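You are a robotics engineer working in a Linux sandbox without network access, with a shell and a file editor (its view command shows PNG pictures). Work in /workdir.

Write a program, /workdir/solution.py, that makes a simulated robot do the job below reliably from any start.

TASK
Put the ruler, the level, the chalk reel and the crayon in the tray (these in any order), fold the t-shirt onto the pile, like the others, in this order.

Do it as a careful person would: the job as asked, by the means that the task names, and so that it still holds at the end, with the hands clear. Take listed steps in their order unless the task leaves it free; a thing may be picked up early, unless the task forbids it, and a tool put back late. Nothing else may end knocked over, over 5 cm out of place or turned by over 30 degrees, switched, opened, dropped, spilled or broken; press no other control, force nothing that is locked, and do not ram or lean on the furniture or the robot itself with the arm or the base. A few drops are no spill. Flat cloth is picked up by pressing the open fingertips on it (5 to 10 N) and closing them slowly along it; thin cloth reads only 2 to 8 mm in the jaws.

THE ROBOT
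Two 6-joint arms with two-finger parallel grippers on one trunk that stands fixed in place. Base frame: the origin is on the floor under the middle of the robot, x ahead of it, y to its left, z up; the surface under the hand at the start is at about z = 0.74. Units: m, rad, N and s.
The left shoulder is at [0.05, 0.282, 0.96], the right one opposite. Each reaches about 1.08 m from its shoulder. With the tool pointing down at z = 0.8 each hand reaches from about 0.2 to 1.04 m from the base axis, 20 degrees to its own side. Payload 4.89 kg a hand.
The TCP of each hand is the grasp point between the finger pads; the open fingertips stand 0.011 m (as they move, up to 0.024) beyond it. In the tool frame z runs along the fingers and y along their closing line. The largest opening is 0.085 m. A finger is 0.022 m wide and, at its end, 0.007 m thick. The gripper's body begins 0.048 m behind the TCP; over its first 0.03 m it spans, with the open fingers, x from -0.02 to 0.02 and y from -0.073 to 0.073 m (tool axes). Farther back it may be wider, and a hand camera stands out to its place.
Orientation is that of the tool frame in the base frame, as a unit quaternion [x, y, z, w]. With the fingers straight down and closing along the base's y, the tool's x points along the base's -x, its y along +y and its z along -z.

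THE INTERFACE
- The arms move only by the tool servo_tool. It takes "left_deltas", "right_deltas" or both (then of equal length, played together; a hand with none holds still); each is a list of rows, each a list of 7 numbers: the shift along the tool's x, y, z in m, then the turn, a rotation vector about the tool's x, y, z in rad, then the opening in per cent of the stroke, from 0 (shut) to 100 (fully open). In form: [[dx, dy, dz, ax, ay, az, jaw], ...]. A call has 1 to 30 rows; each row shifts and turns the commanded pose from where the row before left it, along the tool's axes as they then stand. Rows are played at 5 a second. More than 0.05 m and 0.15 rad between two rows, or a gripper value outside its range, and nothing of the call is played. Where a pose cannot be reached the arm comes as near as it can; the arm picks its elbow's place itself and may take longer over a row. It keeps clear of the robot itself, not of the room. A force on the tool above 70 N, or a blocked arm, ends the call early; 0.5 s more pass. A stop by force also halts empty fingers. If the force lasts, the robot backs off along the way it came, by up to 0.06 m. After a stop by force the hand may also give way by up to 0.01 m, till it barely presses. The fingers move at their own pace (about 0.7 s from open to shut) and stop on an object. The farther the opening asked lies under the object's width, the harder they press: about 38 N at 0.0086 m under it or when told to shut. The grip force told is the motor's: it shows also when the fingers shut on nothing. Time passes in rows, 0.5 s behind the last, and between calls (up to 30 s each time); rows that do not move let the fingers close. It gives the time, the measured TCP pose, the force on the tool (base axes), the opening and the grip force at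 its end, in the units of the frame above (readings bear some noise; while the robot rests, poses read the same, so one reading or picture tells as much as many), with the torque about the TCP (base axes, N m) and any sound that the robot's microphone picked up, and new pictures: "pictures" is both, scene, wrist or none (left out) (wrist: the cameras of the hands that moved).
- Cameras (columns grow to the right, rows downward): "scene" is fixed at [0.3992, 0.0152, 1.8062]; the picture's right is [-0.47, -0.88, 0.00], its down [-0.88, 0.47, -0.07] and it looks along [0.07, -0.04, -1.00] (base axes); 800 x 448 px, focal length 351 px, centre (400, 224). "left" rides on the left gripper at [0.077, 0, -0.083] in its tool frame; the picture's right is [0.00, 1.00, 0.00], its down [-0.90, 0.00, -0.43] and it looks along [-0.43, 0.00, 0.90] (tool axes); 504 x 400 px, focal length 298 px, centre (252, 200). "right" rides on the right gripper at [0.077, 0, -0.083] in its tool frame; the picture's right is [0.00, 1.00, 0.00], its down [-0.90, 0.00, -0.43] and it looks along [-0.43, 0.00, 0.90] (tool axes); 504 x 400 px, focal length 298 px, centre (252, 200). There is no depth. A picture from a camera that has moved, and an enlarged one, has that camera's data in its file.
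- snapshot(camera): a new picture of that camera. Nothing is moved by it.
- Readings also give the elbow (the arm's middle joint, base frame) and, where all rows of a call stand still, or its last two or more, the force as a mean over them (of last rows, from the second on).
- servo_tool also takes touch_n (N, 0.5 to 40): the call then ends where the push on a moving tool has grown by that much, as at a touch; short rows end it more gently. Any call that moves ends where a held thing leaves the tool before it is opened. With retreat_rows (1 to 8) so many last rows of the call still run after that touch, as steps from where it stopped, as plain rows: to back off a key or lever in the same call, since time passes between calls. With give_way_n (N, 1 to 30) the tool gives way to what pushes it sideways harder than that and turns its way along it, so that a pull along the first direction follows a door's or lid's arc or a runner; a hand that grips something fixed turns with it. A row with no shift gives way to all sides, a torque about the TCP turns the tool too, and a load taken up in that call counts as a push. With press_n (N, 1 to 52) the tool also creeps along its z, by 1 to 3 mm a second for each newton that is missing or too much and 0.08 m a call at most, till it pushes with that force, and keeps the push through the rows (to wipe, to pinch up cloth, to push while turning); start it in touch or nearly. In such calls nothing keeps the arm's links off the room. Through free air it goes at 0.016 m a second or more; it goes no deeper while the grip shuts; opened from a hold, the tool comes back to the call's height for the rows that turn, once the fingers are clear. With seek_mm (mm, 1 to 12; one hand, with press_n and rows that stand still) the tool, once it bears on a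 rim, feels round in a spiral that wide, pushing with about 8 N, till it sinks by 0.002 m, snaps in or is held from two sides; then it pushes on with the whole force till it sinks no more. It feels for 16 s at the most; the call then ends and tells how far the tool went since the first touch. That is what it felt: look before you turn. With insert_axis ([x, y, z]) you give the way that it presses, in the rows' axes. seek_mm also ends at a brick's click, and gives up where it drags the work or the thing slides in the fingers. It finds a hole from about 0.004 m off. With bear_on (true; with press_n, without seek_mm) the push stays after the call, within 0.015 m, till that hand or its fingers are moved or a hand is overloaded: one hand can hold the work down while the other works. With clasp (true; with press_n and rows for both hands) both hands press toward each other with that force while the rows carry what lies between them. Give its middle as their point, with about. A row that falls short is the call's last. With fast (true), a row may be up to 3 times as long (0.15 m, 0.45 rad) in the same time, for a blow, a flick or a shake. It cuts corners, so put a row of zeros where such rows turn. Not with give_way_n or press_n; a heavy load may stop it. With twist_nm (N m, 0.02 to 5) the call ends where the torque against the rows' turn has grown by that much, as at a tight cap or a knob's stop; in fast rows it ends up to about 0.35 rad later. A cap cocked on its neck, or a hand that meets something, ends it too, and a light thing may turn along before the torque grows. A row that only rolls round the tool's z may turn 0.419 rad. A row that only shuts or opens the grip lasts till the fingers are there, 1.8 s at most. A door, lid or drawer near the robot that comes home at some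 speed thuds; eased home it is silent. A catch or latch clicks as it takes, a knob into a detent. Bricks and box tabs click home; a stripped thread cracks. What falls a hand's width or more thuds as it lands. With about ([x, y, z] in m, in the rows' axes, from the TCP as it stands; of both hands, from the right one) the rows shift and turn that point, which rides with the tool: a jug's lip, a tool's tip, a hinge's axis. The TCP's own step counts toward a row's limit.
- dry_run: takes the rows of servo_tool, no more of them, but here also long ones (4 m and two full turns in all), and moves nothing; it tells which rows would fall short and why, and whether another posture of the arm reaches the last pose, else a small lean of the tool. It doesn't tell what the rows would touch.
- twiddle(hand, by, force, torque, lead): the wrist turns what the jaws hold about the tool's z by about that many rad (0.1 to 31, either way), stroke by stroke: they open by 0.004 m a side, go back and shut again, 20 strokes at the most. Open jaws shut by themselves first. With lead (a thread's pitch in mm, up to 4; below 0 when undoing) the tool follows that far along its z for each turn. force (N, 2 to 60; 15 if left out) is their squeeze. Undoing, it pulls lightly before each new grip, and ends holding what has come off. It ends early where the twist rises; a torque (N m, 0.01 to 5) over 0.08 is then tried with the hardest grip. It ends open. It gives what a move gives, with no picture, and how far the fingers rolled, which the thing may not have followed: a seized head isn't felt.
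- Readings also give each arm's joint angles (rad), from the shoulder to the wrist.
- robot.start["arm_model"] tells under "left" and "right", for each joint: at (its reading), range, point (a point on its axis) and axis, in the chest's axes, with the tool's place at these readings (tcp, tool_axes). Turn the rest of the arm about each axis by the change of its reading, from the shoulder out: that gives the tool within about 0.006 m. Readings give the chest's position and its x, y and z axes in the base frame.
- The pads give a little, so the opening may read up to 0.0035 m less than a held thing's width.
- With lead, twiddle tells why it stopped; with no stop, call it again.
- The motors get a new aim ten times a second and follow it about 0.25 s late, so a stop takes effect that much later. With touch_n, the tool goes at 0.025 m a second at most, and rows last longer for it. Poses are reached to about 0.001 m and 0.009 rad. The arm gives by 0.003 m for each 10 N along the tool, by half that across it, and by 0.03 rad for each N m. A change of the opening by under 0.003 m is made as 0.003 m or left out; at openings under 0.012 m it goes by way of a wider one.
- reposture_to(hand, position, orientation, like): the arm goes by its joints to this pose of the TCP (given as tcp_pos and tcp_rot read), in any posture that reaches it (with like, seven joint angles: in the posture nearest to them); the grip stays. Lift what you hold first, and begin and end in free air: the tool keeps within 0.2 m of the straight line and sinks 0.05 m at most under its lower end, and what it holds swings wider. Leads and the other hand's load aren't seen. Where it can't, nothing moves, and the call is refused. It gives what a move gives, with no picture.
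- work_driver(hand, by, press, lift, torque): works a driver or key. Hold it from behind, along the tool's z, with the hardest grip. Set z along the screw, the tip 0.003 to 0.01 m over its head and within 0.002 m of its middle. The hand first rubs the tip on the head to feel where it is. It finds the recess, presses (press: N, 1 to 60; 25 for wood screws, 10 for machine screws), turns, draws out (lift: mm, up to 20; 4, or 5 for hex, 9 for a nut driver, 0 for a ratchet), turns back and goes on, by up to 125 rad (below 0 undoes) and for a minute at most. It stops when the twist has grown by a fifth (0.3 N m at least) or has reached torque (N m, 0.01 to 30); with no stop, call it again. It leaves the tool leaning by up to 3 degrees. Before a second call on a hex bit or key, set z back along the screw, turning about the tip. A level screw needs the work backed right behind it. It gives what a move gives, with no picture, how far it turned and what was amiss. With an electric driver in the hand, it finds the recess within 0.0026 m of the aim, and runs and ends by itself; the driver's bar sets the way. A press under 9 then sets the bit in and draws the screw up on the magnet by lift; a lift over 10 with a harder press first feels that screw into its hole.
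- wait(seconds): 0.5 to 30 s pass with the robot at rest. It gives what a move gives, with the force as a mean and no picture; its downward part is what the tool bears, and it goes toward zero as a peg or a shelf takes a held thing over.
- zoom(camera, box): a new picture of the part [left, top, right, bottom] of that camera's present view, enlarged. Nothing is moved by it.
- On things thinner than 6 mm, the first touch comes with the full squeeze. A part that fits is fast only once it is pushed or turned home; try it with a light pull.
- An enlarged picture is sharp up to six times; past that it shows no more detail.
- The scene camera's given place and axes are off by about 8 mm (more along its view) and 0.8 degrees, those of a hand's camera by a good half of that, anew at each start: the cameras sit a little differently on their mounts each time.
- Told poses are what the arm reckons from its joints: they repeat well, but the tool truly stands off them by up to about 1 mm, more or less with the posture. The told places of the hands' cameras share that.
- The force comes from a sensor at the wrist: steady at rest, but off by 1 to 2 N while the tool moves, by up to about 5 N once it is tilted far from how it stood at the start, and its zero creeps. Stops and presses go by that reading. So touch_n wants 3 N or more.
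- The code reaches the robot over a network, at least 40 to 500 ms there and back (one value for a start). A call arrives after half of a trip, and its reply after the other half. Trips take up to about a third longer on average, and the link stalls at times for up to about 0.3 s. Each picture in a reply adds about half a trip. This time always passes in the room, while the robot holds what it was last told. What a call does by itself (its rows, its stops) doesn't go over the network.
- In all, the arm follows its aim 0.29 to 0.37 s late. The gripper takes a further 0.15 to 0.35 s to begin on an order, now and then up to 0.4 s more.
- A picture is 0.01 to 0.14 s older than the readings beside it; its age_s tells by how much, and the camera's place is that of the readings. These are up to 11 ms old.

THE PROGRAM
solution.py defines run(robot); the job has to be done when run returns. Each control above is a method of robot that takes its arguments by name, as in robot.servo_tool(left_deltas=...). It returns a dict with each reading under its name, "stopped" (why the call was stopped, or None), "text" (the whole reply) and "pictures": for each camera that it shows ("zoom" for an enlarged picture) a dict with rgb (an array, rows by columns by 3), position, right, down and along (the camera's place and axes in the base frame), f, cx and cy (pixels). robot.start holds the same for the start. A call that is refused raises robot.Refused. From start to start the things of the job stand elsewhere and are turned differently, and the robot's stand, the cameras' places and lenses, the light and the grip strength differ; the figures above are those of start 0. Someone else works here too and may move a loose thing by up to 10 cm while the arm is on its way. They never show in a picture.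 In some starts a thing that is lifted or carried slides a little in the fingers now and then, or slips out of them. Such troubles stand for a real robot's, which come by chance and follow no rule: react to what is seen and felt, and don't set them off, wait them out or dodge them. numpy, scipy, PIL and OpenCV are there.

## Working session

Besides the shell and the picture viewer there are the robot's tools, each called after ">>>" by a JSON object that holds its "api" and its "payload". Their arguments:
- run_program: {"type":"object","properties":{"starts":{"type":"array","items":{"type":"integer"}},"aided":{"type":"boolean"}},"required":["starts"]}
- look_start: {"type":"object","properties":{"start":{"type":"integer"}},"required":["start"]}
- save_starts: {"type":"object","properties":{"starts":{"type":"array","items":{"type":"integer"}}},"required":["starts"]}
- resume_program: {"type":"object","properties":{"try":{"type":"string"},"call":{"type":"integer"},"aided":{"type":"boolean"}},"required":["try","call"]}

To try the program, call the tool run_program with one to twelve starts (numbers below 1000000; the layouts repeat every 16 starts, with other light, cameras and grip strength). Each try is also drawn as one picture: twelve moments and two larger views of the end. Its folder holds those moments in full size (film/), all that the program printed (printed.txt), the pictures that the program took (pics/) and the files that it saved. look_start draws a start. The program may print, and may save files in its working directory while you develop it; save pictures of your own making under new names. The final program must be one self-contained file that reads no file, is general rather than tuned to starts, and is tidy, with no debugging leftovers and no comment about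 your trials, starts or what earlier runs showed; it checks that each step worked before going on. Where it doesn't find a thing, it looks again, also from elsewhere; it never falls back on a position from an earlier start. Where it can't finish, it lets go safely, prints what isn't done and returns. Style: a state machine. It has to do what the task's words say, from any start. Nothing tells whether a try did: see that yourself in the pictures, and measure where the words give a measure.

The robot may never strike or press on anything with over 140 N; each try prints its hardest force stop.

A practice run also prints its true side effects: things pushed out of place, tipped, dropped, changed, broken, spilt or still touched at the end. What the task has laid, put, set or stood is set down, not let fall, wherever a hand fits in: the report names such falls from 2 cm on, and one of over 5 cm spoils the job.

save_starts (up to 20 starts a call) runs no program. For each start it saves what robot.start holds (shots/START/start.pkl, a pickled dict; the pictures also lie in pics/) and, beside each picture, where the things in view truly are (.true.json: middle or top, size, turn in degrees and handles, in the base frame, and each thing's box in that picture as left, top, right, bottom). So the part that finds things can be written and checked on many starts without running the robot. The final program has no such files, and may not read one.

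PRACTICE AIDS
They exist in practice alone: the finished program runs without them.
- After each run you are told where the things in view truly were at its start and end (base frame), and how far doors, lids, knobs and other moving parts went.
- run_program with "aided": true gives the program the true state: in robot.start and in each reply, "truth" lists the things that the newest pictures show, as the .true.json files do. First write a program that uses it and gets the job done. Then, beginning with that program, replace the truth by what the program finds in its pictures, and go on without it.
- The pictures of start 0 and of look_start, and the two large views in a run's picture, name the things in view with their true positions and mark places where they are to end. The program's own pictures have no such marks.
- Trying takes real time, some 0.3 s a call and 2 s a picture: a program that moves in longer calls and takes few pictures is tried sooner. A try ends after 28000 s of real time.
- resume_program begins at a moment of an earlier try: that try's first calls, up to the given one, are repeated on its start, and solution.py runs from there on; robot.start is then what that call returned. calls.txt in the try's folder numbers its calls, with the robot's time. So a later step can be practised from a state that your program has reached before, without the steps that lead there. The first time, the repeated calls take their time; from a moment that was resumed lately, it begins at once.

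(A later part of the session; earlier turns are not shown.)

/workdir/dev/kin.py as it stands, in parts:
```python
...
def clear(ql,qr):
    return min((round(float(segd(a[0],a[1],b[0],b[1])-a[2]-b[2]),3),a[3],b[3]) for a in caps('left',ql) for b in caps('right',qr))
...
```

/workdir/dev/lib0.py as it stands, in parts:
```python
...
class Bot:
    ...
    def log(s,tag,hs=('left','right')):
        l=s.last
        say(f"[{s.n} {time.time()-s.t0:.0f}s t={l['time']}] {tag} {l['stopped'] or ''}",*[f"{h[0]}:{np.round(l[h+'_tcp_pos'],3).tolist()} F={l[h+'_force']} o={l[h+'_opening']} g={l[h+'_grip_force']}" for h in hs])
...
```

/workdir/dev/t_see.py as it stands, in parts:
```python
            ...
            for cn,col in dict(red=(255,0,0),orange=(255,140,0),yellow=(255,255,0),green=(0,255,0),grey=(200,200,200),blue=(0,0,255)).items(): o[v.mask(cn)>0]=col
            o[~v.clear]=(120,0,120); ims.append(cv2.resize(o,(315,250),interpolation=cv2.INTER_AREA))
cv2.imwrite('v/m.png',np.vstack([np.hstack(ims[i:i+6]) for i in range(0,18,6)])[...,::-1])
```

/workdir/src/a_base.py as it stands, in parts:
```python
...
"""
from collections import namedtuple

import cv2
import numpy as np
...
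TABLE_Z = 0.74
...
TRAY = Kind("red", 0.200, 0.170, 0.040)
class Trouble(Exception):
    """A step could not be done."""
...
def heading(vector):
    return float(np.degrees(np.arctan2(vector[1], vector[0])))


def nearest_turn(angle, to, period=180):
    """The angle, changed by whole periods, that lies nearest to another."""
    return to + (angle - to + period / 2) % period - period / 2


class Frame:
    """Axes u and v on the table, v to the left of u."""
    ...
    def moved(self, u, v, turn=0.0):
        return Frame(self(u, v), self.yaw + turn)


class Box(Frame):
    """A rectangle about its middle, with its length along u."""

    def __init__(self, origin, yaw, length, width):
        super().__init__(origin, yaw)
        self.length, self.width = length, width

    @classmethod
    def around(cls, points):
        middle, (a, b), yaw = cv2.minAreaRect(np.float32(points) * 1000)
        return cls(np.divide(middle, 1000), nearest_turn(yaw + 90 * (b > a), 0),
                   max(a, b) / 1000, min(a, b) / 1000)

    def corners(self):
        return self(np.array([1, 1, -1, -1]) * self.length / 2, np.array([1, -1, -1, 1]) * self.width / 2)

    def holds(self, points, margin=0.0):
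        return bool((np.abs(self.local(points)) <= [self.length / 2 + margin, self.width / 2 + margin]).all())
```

View /workdir/v/m.png

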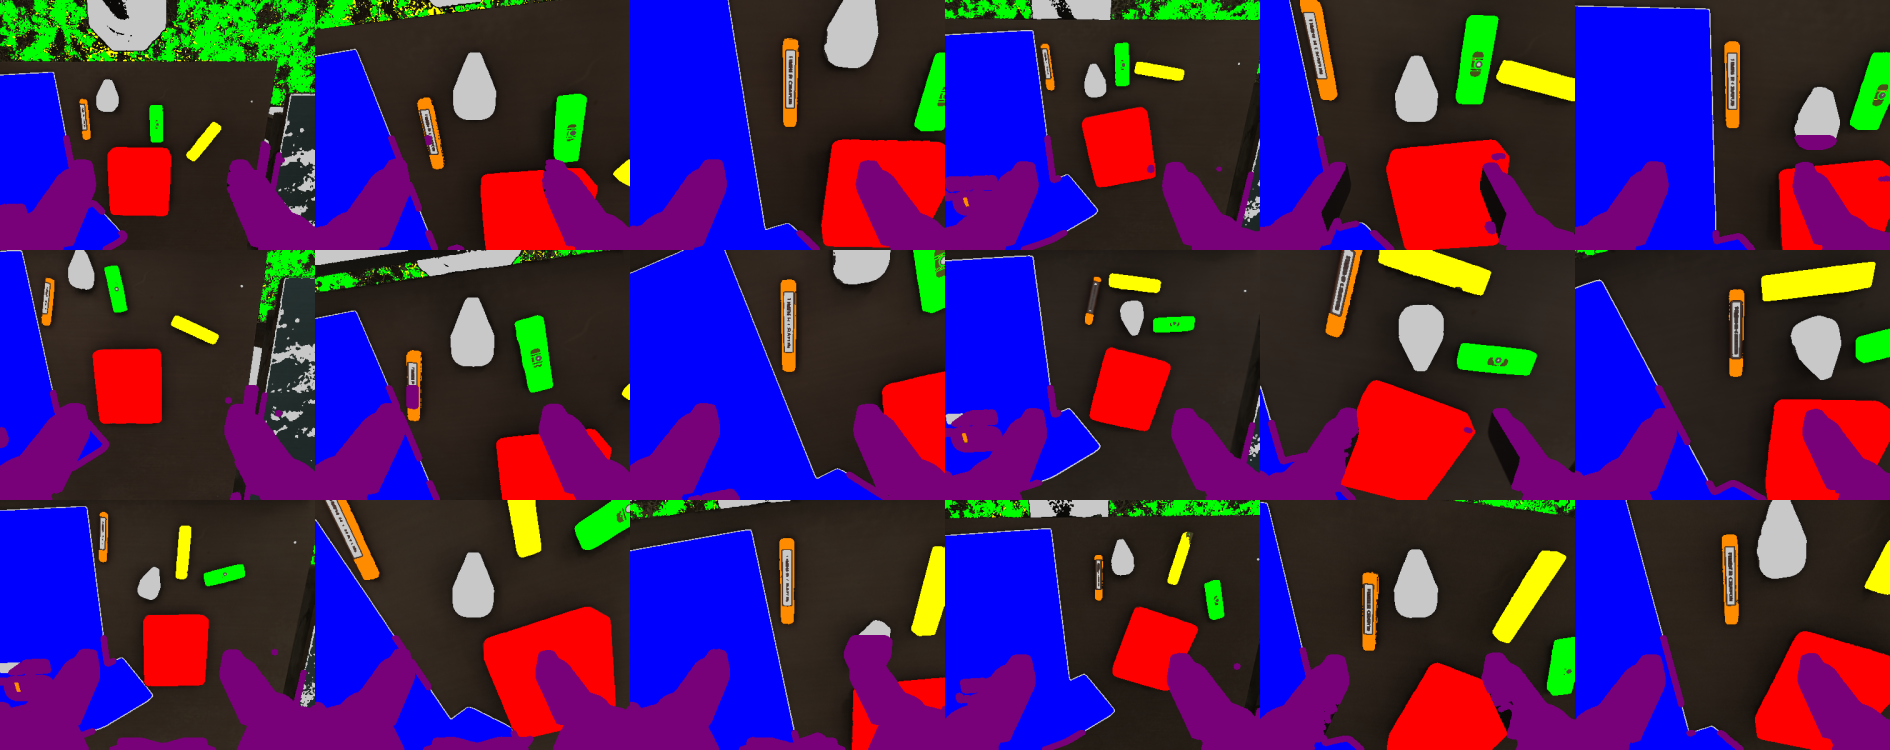

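```bash
cd /workdir; python3 - <<'E'
import pickle,numpy as np,cv2
acc=np.zeros((400,504))
for s in range(16):
    st=pickle.load(open(f'shots/{s}/start.pkl','rb'))
    for c in('left','right'):
        im=st['pictures'][c]['rgb'].astype(float)+4
        m=(im.max(-1)/im.min(-1)<1.3)&(im.max(-1)<75)
        m=cv2.morphologyEx(m.astype(np.uint8),cv2.MORPH_OPEN,np.ones((7,7)))
        acc+=m
o=cv2.cvtColor(np.uint8(np.clip(acc,0,4)*60),cv2.COLOR_GRAY2BGR)
f=np.array([[0, 0.74], [0.1,0.7],[0.21, 0.56], [0.335, 0.56], [0.335, 0.75], [0.25, 0.94], [0.5, 0.94], [0.5, 1], [0, 1]])
for side in(f,[1,0]+f*[-1,1]): cv2.polylines(o,[np.int32(side*[504,400])],True,(0,0,255))
cv2.imwrite('v/m.png',o)
E
```

```text
(no output)
```

View /workdir/v/m.png

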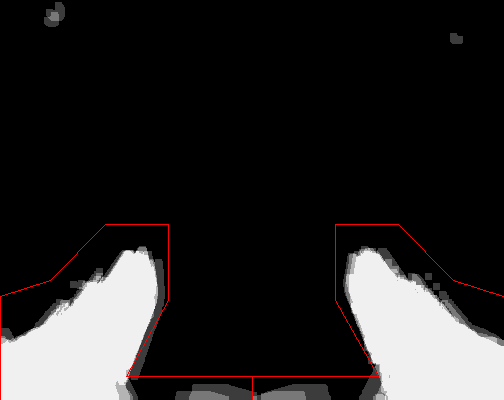

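```bash
cd /workdir; cat > src/b_see.py <<'E'
# ------------------------------------------------------------------ vision

def disc(size):
    return cv2.getStructuringElement(cv2.MORPH_ELLIPSE, (int(size) | 1, int(size) | 1))


def opened(mask, size):
    return cv2.morphologyEx(mask.astype(np.uint8), cv2.MORPH_OPEN, disc(size))


def blobs(mask, most=12):
    """The largest connected parts of a mask, with their holes filled."""
    outlines, _ = cv2.findContours(mask.astype(np.uint8), cv2.RETR_EXTERNAL, cv2.CHAIN_APPROX_NONE)
    return [cv2.drawContours(np.zeros(mask.shape, np.uint8), [outline], -1, 1, -1)
            for outline in sorted(outlines, key=cv2.contourArea, reverse=True)[:most] if len(outline) > 8]


def filled(mask):
    return sum(blobs(mask, 40), np.zeros(mask.shape, np.uint8))


class View:
    """A wrist picture, its pixels sorted by their colour relative to the table's."""

    # name: (range of the hue's angle, range of the distance from the table's colour)
    COLOURS = {
        "red": ((-24, 25), (0.36, 9)),
        "orange": ((-70, -33), (0.36, 9)),
        "yellow": ((-107, -82), (0.36, 9)),
        "green": ((168, 250), (0.36, 9)),
        "grey": ((112, 160), (0.18, 0.52)),
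        "blue": ((122, 155), (0.46, 9)),
        "table": ((-180, 180), (0, 0.16)),
    }
    # Where the left one of the open fingers shows, in parts of the picture.
    FINGER = np.array([[0, 0.79], [0.13, 0.70], [0.22, 0.575], [0.34, 0.575], [0.345, 0.76],
                       [0.28, 0.94], [0.5, 0.94], [0.5, 1], [0, 1]])

    def __init__(self, picture, table_tint=(0.22, -0.22), offset=(0.0, 0.0, 0.0)):
        self.axes = np.array([picture["right"], picture["down"], picture["along"]], float)
        self.position = np.asarray(picture["position"]) + offset
        self.focal, self.centre = picture["f"], np.array([picture["cx"], picture["cy"]]) - 0.5
        rgb = cv2.GaussianBlur(picture["rgb"].astype(np.float32), (0, 0), 0.8) + 4
        tint = np.log(rgb[..., ::2] / rgb[..., 1:2])
        brown = (abs(tint - [0.24, -0.21]) < [0.13, 0.17]).all(-1) & (rgb[..., 1] > 45)
        self.table_tint = np.median(tint[brown], 0) if brown.mean() > 0.1 else table_tint
        tint -= self.table_tint
        self.hue = np.degrees(np.arctan2(tint[..., 1], tint[..., 0]))
        self.strength = np.linalg.norm(tint, axis=-1)
        self.clear = np.zeros(brown.shape, np.uint8)
        self.clear[1:-1, 1:-1] = 1
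        for side in (self.FINGER, [1, 0] + self.FINGER * [-1, 1]):
            cv2.fillPoly(self.clear, [np.int32(side * brown.shape[::-1])], 0)

    def mask(self, colour):
        (first, last), (least, most) = self.COLOURS[colour]
        return self.clear & ((self.hue - first) % 360 <= last - first) & (least <= self.strength) & (self.strength < most)

    def on_plane(self, pixels, h):
        rays = np.c_[(pixels - self.centre) / self.focal, np.ones(len(pixels))] @ self.axes
        return self.position[:2] + rays[:, :2] * ((TABLE_Z + h - self.position[2]) / rays[:, 2:])

    def sample(self, mask, points, h):
        """The mask's values at a grid of points on a level plane."""
        seen = (np.dstack([points, np.full(points.shape[:2], TABLE_Z + h)]) - self.position) @ self.axes.T
        pixels = np.float32(self.centre + self.focal * seen[..., :2] / np.maximum(seen[..., 2:], 1e-3))
        return cv2.remap(np.float32(mask), pixels[..., 0], pixels[..., 1], cv2.INTER_LINEAR)

    def find(self, kind):
        """The box of the thing of this kind, if the picture shows all of it."""
        per_metre = self.focal / (self.position[2] - TABLE_Z)
        parts = blobs(opened(filled(self.mask(kind.colour)), min(0.35 * kind.width, 0.018) * per_metre))
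        ground = self.mask("table") | self.mask("red")
        if kind.colour == "orange":  # its label may part it in two
            parts += [one | other for one, other in combinations(parts[:6], 2)]
        best, least = None, 1.0
        for part in parts:
            pixels = np.argwhere(part)[:, ::-1]
            hull = cv2.fillConvexPoly(np.zeros_like(part), cv2.convexHull(np.int32(pixels)), 1)
            rim = cv2.dilate(hull, disc(5)) > 0
            around = (cv2.dilate(hull, disc(0.02 * per_metre + 7)) > 0) & ~rim
            points = self.on_plane(pixels, kind.height * (1.0 if kind is TRAY else 0.6))
            box = Box.along_spread(points) if kind.colour == "grey" else Box.around(points)
            misfit = max(abs(box.length - kind.length) / 0.03, abs(box.width - kind.width) / 0.025)
            if misfit < least and self.clear[rim].all() and ground[around].mean() > 0.4:
                best, least = box, misfit
        return best


class Cloth:
    """A patch of blue cloth as a map over a frame, with rows along u and columns along v."""

    CELL = 0.002

    def __init__(self, views, frame, h, reach=(0.4, 0.5), near=None):
        self.frame = frame
        self.us, self.vs = (np.arange(-half, half, self.CELL) for half in reach)
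        points = frame(self.us[:, None], self.vs[None, :])
        seen = sum(view.sample(view.clear, points, h) for view in views)
        blue = sum(view.sample(view.mask("blue"), points, h) for view in views) / np.maximum(seen, 0.5)
        whole = filled(blue > 0.5)
        cores = blobs(opened(whole, 0.06 / self.CELL))
        if not cores:
            raise Trouble("no cloth is in view")
        core = cores[0] if near is None else min(
            cores, key=lambda part: np.linalg.norm(points[part > 0] - near, axis=1).mean())
        self.mask = blobs(whole & cv2.dilate(core, disc(0.05 / self.CELL)))[0] > 0
        self.points = points[self.mask]
        self.whole = bool(seen[cv2.dilate(np.uint8(self.mask), disc(3)) > 0].min() > 0.5)
        self.print = np.float32(1 - np.minimum(blue, 1)) * cv2.erode(np.uint8(self.mask), disc(7)) * (seen > 0.9)

    def across(self, u, band=0.015):
        """The right and left edge (v) at a place along u."""
        return self._edges(self.mask[abs(self.us - u) <= band], self.vs)

    def along(self, v, band=0.015):
        """The near and far edge (u) at a place along v."""
        return self._edges(self.mask.T[abs(self.vs - v) <= band], self.us)

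    def _edges(self, lines, places):
        lines = lines[lines.any(1)]
        if not len(lines):
            raise Trouble("the cloth is not where it should be")
        return np.median([places[lines.argmax(1)] - self.CELL / 2,
                          places[::-1][lines[:, ::-1].argmax(1)] + self.CELL / 2], axis=1)

    def extent(self):
        """The least and the greatest u and v."""
        local = self.frame.local(self.points)
        return np.percentile(local, 0.05, axis=0), np.percentile(local, 99.95, axis=0)


E
python3 - <<'E'
import re
p='/workdir/src/a_base.py'; s=open(p).read()
s=s.replace("from collections import namedtuple\n","from collections import namedtuple\nfrom itertools import combinations\n")
s=s.replace('''    def corners(self):''','''    @classmethod
    def along_spread(cls, points):
        """The box of a rounded shape, along the way that it spreads most."""
        frame = Frame(points.mean(0), nearest_turn(heading(np.linalg.eigh(np.cov(points.T))[1][:, 1]), 0))
        return cls(frame.origin, frame.yaw, *np.ptp(frame.local(points), axis=0))

    def corners(self):''')
open(p,'w').write(s)
E
sed -i 's/o\[~v.clear\]/o[v.clear==0]/' dev/t_see.py; time python3 dev/t_see.py | grep -e '--' -e lev -e cra
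cat > dev/pics.py <<'E'
import json,numpy as np,cv2
def load(f):
    f=f.rsplit('.',1)[0]; p=json.load(open(f+'.json')); p=p.get('camera',p)
    p={k:(np.array(v) if isinstance(v,list) else v) for k,v in p.items()}; p['rgb']=cv2.imread(f+'.png')[...,::-1].copy(); return p
E
cat runs/006_start15/pics/029_right.json
```

```text
   s1  cha:[5, 5] -4d 84x58 lev:[4, 3] -1d 104x35 rul:-- cra:[3, 6] -2d 113x23 tra:--
   level  lev:[3, 3] 0d 104x35
   crayon  cra:[3, 4] -0d 113x19
   s1  cha:[9, -1] -0d 82x55 lev:[5, -1] -0d 103x35 rul:[0, 6] -0d 126x30 cra:[5, 1] -1d 112x22 tra:--
   level  lev:[6, -1] -0d 102x35
   crayon  cra:[5, -1] 0d 112x19
   s1  cha:-- lev:[-8, 5] -0d 105x36 rul:[-2, -9] 0d 127x30 cra:[-8, 2] -0d 112x24 tra:--
   level  lev:[-5, 2] 0d 105x35
   crayon  cra:[-5, 2] 1d 115x18
   s1  cha:[1, -4] 2d 83x56 lev:[5, -4] -1d 104x37 rul:[5, -3] 0d 125x32 cra:[2, 5] 0d 112x20 tra:--
   level  lev:[-3, -4] 0d 103x35
   crayon  cra:[3, 4] -1d 112x18
   s1  cha:[5, 0] -0d 81x54 lev:[-4, -1] 0d 103x36 rul:[-3, 0] -0d 123x30 cra:[2, 3] 0d 112x20 tra:--
   level  lev:[-1, 0] 0d 99x34
   crayon  cra:[0, 1] 0d 110x18
   s1  cha:[1, -2] 0d 82x55 lev:[-4, 0] 1d 106x41 rul:[-2, -3] 1d 122x29 cra:[-1, -3] 1d 112x19 tra:--
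   tray-90  tra:--
   tray85  tra:--
   level  lev:[-2, -2] 1d 104x34
   crayon  cra:[-2, -1] 1d 113x19
{"position": [0.4015, -0.2728, 1.1667], "right": [0.0011, 1.0, -0.004], "down": [0.9023, 0.0008, 0.4312], "along": [0.4312, -0.004, -0.9023], "f": 297.6, "cx": 252.0, "cy": 200.0, "age_s": 0.035}
real	0m3.989s
user	0m3.855s
sys	0m0.208s
```

```bash
cd /workdir; cat > src/c_fit.py <<'E'
def fit_flat_shirt(views, near):
    """The flat shirt, mapped over a frame at the middle of its hem with u toward the collar."""
    shirt = Cloth(views, Frame(near, 0), 0.003, (0.6, 0.6))
    for _ in range(3):
        (hem, _), (collar, _) = shirt.extent()
        us = hem + np.linspace(0.12, 0.45, 8) * (collar - hem)
        slope, middle = np.polyfit(us, [shirt.across(u).mean() for u in us], 1)
        u = (hem + collar) / 2
        shirt = Cloth(views, shirt.frame.moved(u, middle + slope * u, heading((1, slope))), 0.003, (0.46, 0.5))
    return shirt


def fit_folded(views, frame, h):
    """The box of a folded shirt, from its fold to its collar, square to its long sides."""
    for _ in range(3):
        cloth = Cloth(views, frame, h, (0.34, 0.34), frame.origin)
        (fold, _), (collar, _) = cloth.extent()
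        us = fold + np.linspace(0.12, 0.78, 10) * (collar - fold)
        sides = np.array([cloth.across(u) for u in us])
        slope, middle = np.polyfit(us, sides.mean(1), 1)
        width = np.median(np.diff(sides))
        fold = np.median([cloth.along(middle + v * width)[0] for v in np.linspace(-0.35, 0.35, 7)])
        u = (fold + collar) / 2
        frame = frame.moved(u, middle + slope * u, heading((1, slope)))
    return Box(frame.origin, frame.yaw, collar - fold, width), cloth


class Print:
    """The print on the shirt's chest, by which the chest is found again."""

    def __init__(self, shirt):
        rows, columns = np.nonzero(opened(shirt.print > 0.5, 3))
        if len(rows) < 300:
            raise Trouble("the shirt's front is not in view")
        rows, columns = (slice(max(0, k.min() - 6), k.max() + 7) for k in (rows, columns))
        self.pattern = cv2.GaussianBlur(shirt.print, (0, 0), 1.5)[rows, columns]
        self.corner = np.array([shirt.us[rows.start], shirt.vs[columns.start]])

    def locate(self, cloth, turn=24):
        """The flat shirt's frame as it has moved with the chest, and how well the print fits there."""
        picture = cv2.GaussianBlur(cloth.print, (0, 0), 1.5)
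        middle = np.array([len(cloth.vs), len(cloth.us)]) / 2
        best = (-1.0, None)
        for angle in np.arange(-turn, turn + 0.1, 0.5):
            turned = cv2.warpAffine(picture, cv2.getRotationMatrix2D(tuple(middle), -angle, 1), picture.shape[::-1])
            _, score, _, (column, row) = cv2.minMaxLoc(cv2.matchTemplate(turned, self.pattern, cv2.TM_CCOEFF_NORMED))
            if score > best[0]:
                best = score, cloth.frame.moved(0, 0, angle).moved(*([cloth.us[row], cloth.vs[column]] - self.corner))
        return best[1], best[0]


E
cat > dev/t_cloth.py <<'E'
import pickle,sys,glob,numpy as np,cv2,time
sys.path.insert(0,'dev'); from pics import load
exec(open('src/a_base.py').read()+open('src/b_see.py').read()+open('src/c_fit.py').read())
ims=[]
def show(c): 
    o=np.dstack([c.mask*120,c.mask*80+c.print*170,c.print*255]).astype(np.uint8)[::-1,::-1]; ims.append(cv2.resize(o,(o.shape[1]*300//o.shape[0],300)))
for d in sorted(glob.glob('runs/008_*')):
    D=pickle.load(open(d+'/data.pkl','rb')); T={}
    for tag,c,p,tr in D:
        for t in tr:
            if 'centre' in t and not(t['name'].startswith('fol') and t['centre'][2]<0.76): T[t['name']]=t
    V={tag:View(p) for tag,c,p,tr in D}; t0=time.time()
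    s=fit_flat_shirt([V['hem'],V['chest']],(0.65,-0.3)); lo,hi=s.extent(); c=np.array(T['blue t-shirt']['own_corners'])[:2,:2].mean(0)
    hem=s.along(0,0.15)[0]
    print(d,'hem err',np.round(s.frame(hem,0)-c,4),'yaw',round(s.frame.yaw,1),'len',round(hi[0]-hem,3),'w',np.diff(s.across(hem+0.3)).round(3),'sh',(s.along(0.14)[1]-hem).round(3),s.whole,round(time.time()-t0,2))
    P=Print(s)
    for k in('pile-90','pile85'):
        b,cl=fit_folded([V[k]],Frame(T['folded blue t-shirt']['centre'][:2],0),0.038); f,sc=P.locate(cl)
        print('   ',k,np.round(b.origin-T['folded blue t-shirt']['centre'][:2],4),round(b.yaw,1),round(b.length,3),round(b.width,3),cl.whole,'fold at u',np.round(f.local(b(-b.length/2,0))-[hem,0],3),round(f.yaw,1),round(sc,2),'sh',round(cl.along(0.125)[1]+b.length/2,3))
    if len(ims)<2: show(s); show(cl)
for d in sorted(glob.glob('runs/006_*')):
    fs=sorted(glob.glob(d+'/pics/*right.png')); 
    v=View(load(fs[1])); fr=Frame(v.position[:2]+[0.15,0],3); cl=Cloth([v],fr,0.01,near=fr.origin); f,sc=P.locate(cl); cl=Cloth([v],f,0.01,near=fr.origin)
    print(d,'half',round(f.yaw,1),round(sc,2),'fold u',[round(cl.along(x)[0]-hem,3) for x in(-.14,0,.14)],'far',[round(cl.along(x)[1]-hem,3) for x in(-.22,-.14,0,.14,.22)],'tips',round(cl.extent()[1][0]-hem,3)); show(cl)
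    v=View(load(fs[5])); b,cl=fit_folded([v],Frame(v.position[:2]+[0.1,0],3),0.018); f,sc=P.locate(cl); show(cl)
    print('     packet',round(b.yaw,1),round(b.length,3),round(b.width,3),'fold at',np.round(f.local(b(-b.length/2,0))-[hem,0],3),round(f.yaw,1),round(sc,2))
rows=[np.hstack(ims[i:i+5]) for i in range(0,len(ims),5)]; W=max(r.shape[1] for r in rows)
cv2.imwrite('v/m.png',np.vstack([np.pad(r,((0,0),(0,W-r.shape[1]),(0,0))) for r in rows]))
E
python3 dev/t_cloth.py
```

```text
runs/008_start0 hem err [-0.0017 -0.0023] yaw 4.2 len 0.687 w [0.492] sh 0.662 False 0.51
    pile-90 [-0.0051  0.0026] 0.7 0.346 0.272 True fold at u [ 0.202 -0.195] -22.9 1.0 sh 0.324
    pile85 [-0.0048 -0.0024] 0.7 0.346 0.271 True fold at u [0.367 0.132] -23.2 1.0 sh 0.324
runs/008_start1 hem err [ 0.0075 -0.0028] yaw 3.0 len 0.687 w [0.49] sh 0.662 False 0.44
    pile-90 [-0.0045 -0.0054] 0.9 0.343 0.269 True fold at u [0.461 0.115] -23.2 1.0 sh 0.32
    pile85 [-0.0025  0.004 ] 1.0 0.343 0.268 True fold at u [ 0.512 -0.152] -22.5 1.0 sh 0.321
runs/008_start11 hem err [-0.0062  0.0065] yaw 2.4 len 0.695 w [0.498] sh 0.674 False 0.45
    pile-90 [-0.0005  0.0032] 0.3 0.351 0.275 True fold at u [0.483 0.072] -23.8 1.0 sh 0.329
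    pile85 [-0.0075 -0.0022] 0.1 0.353 0.277 True fold at u [ 0.515 -0.084] -23.9 1.0 sh 0.33
runs/008_start12 hem err [-0.0055 -0.0007] yaw 3.1 len 0.693 w [0.494] sh 0.67 False 0.45
    pile-90 [-0.0035  0.0051] 0.7 0.349 0.274 True fold at u [0.187 0.055] -23.3 1.0 sh 0.326
    pile85 [-0.0055 -0.0046] 0.6 0.349 0.274 True fold at u [ 0.515 -0.096] -23.4 1.0 sh 0.326
runs/008_start6 hem err [ 0.0014 -0.0001] yaw 2.8 len 0.689 w [0.49] sh 0.666 False 0.48
    pile-90 [-0.0021 -0.0001] 0.3 0.346 0.271 True fold at u [0.515 0.004] -23.7 1.0 sh 0.322
    pile85 [ 0.0005 -0.0013] 0.5 0.347 0.271 True fold at u [0.515 0.005] -23.6 1.0 sh 0.325
runs/008_start7 hem err [0.0064 0.0025] yaw 2.7 len 0.689 w [0.492] sh 0.666 False 0.41
    pile-90 [-0.0025 -0.0061] 0.7 0.345 0.272 True fold at u [0.187 0.07 ] -23.3 1.0 sh 0.322
    pile85 [-0.0058  0.0046] 0.7 0.346 0.272 True fold at u [ 0.513 -0.001] -23.4 1.0 sh 0.322
runs/006_start0 half -21.0 1.0 fold u [np.float64(0.58), np.float64(0.518), np.float64(0.462)] far [np.float64(0.744), np.float64(0.744), np.float64(0.744), np.float64(0.744), np.float64(0.744)] tips 0.743
     packet 3.0 0.327 0.277 fold at [0.364 0.15 ] -20.9 1.0
runs/006_start11 half -21.0 1.0 fold u [np.float64(0.162), np.float64(0.108), np.float64(0.136)] far [np.float64(0.528), np.float64(0.526), np.float64(0.474), np.float64(0.41), np.float64(0.378)] tips 0.533
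     packet 2.1 0.333 0.287 fold at [ 0.536 -0.042] -21.8 1.0Traceback (most recent call last):
  File "/workdir/dev/t_cloth.py", line 24, in <module>
    print(d,'half',round(f.yaw,1),round(sc,2),'fold u',[round(cl.along(x)[0]-hem,3) for x in(-.14,0,.14)],'far',[round(cl.along(x)[1]-hem,3) for x in(-.22,-.14,0,.14,.22)],'tips',round(cl.extent()[1][0]-hem,3)); show(cl)
                                                              ~~~~~~~~^^^
  File "<string>", line 208, in along
  File "<string>", line 213, in _edges
Trouble: the cloth is not where it should be
```

View /workdir/v/m.png

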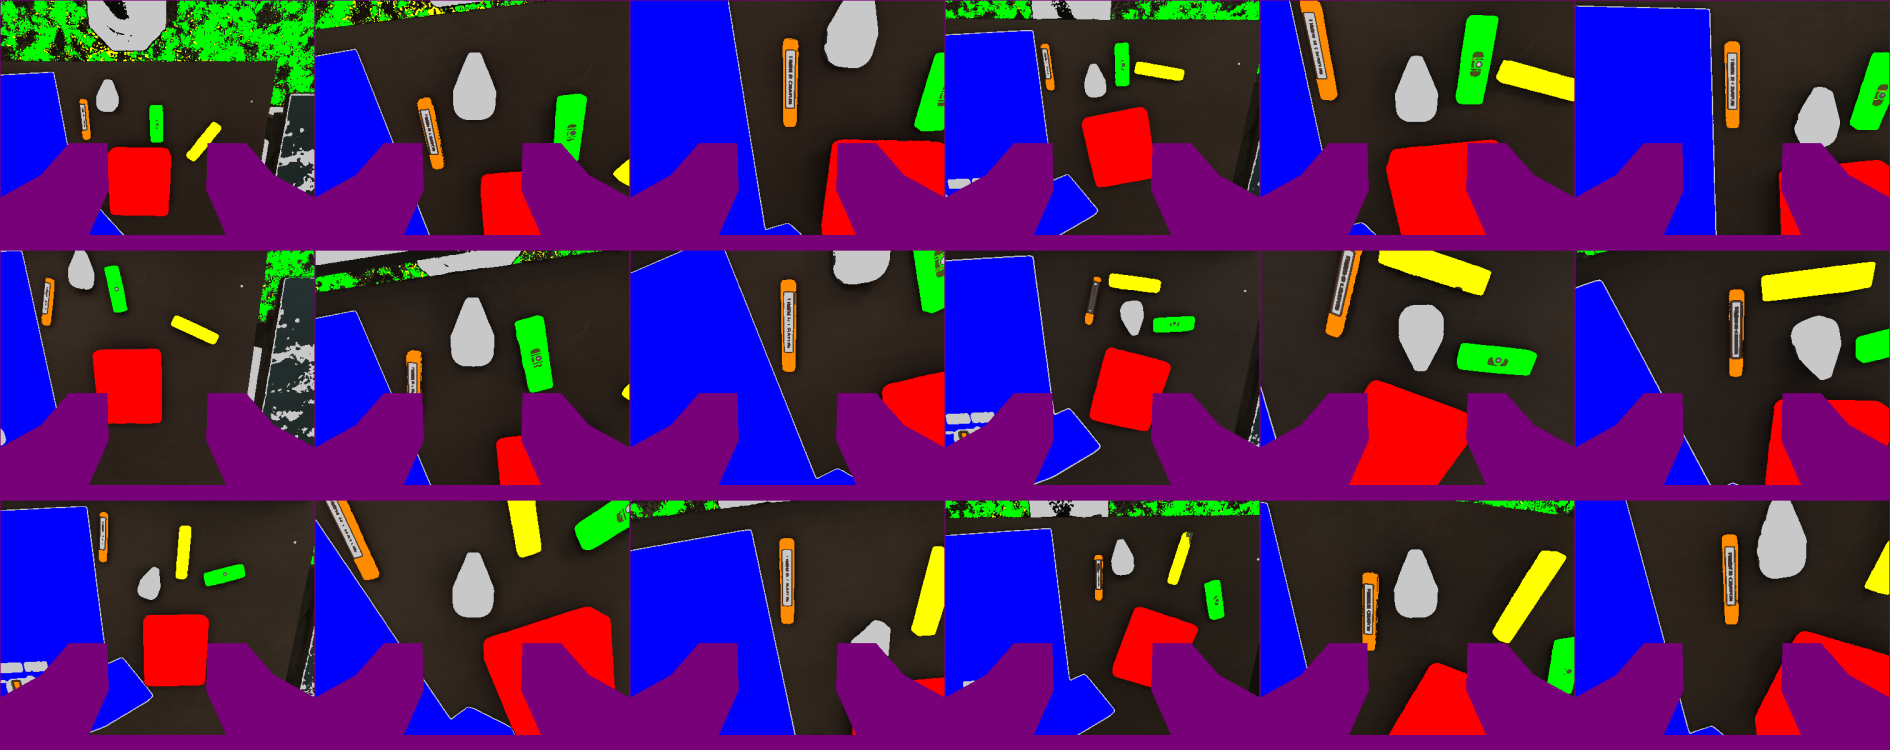

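```bash
cd /workdir; python3 - <<'E'
p='src/c_fit.py'; s=open(p).read()
s=s.replace("""        self.corner = np""","""        self.pattern = self.pattern - self.pattern.mean()
        self.pattern /= (self.pattern ** 2).sum()
        self.corner = np""").replace("cv2.TM_CCOEFF_NORMED","cv2.TM_CCORR")
open(p,'w').write(s)
E
sed -i 's/,0.038)/,0.025)/; s/round(cl.along(x)\[0\]-hem,3)/round(float(cl.along(x)[0]-hem),3)/; s/round(cl.along(x)\[1\]-hem,3)/round(float(cl.along(x)[1]-hem),3)/' dev/t_cloth.py; python3 dev/t_cloth.py
```

```text
runs/008_start0 hem err [-0.0017 -0.0023] yaw 4.2 len 0.687 w [0.492] sh 0.662 False 0.5
    pile-90 [-0.0045  0.0025] 0.6 0.355 0.278 True fold at u [ 0.33  -0.002] 2.7 0.99 sh 0.333
    pile85 [-0.0044 -0.0023] 0.8 0.355 0.279 True fold at u [ 0.33  -0.004] 2.1 0.99 sh 0.333
runs/008_start1 hem err [ 0.0075 -0.0028] yaw 3.0 len 0.687 w [0.49] sh 0.662 False 0.44
    pile-90 [-0.0052 -0.0058] 0.9 0.353 0.276 True fold at u [0.33  0.002] 0.9 0.99 sh 0.33
    pile85 [-0.0035  0.0039] 0.8 0.353 0.276 True fold at u [0.33  0.002] 0.8 0.99 sh 0.33
runs/008_start11 hem err [-0.0062  0.0065] yaw 2.4 len 0.695 w [0.498] sh 0.674 False 0.44
    pile-90 [-0.0015  0.0032] 0.3 0.361 0.284 True fold at u [0.336 0.   ] 0.4 1.01 sh 0.34
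    pile85 [-0.0075 -0.0021] 0.1 0.363 0.284 True fold at u [0.334 0.002] -0.1 1.01 sh 0.341
runs/008_start12 hem err [-0.0055 -0.0007] yaw 3.1 len 0.693 w [0.494] sh 0.67 False 0.45
    pile-90 [-0.0035  0.005 ] 0.5 0.357 0.281 True fold at u [0.334 0.002] 0.7 0.99 sh 0.336
    pile85 [-0.0055 -0.0047] 0.7 0.357 0.281 True fold at u [0.334 0.002] 0.8 0.99 sh 0.336
runs/008_start6 hem err [ 0.0014 -0.0001] yaw 2.8 len 0.689 w [0.49] sh 0.666 False 0.46
    pile-90 [-0.0025 -0.    ] 0.2 0.357 0.279 True fold at u [0.332 0.002] 0.4 0.99 sh 0.334
    pile85 [-0.0004 -0.0009] 0.6 0.355 0.278 True fold at u [0.332 0.002] 0.4 0.98 sh 0.333
runs/008_start7 hem err [0.0064 0.0025] yaw 2.7 len 0.689 w [0.492] sh 0.666 False 0.44
    pile-90 [-0.0025 -0.0065] 0.8 0.355 0.279 True fold at u [0.332 0.002] 0.9 0.99 sh 0.333
    pile85 [-0.0065  0.0047] 0.7 0.355 0.278 True fold at u [0.33  0.002] 0.7 0.99 sh 0.333
runs/006_start0 half 3.0 0.98 fold u [0.34, 0.34, 0.346] far [0.634, 0.664, 0.674, 0.672, 0.67] tips 0.687
     packet 3.0 0.327 0.277 fold at [0.356 0.01 ] 6.6 0.97
runs/006_start11 half 3.0 0.99 fold u [0.336, 0.336, 0.342] far [0.646, 0.672, 0.678, 0.676, 0.678] tips 0.691
     packet 2.1 0.333 0.287 fold at [0.354 0.012] 6.2 0.97
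runs/006_start12 half 3.0 0.98 fold u [0.34, 0.34, 0.344] far [0.658, 0.666, 0.676, 0.672, 0.67] tips 0.689
     packet 2.7 0.327 0.272 fold at [0.358 0.01 ] 6.8 0.97
runs/006_start15 half 5.0 0.99 fold u [0.334, 0.336, 0.346] far [0.64, 0.664, 0.674, 0.672, 0.674] tips 0.685
     packet 1.8 0.323 0.283 fold at [0.359 0.009] 7.2 0.96
runs/006_start4 half 3.0 0.99 fold u [0.338, 0.344, 0.348] far [0.632, 0.664, 0.674, 0.672, 0.66] tips 0.685
     packet 2.9 0.333 0.29 fold at [0.352 0.001] 4.7 0.98
runs/006_start8 half 4.0 0.96 fold u [0.338, 0.34, 0.348] far [0.636, 0.66, 0.672, 0.67, 0.666] tips 0.683
     packet 2.1 0.321 0.274 fold at [0.358 0.006] 5.6 0.95
```

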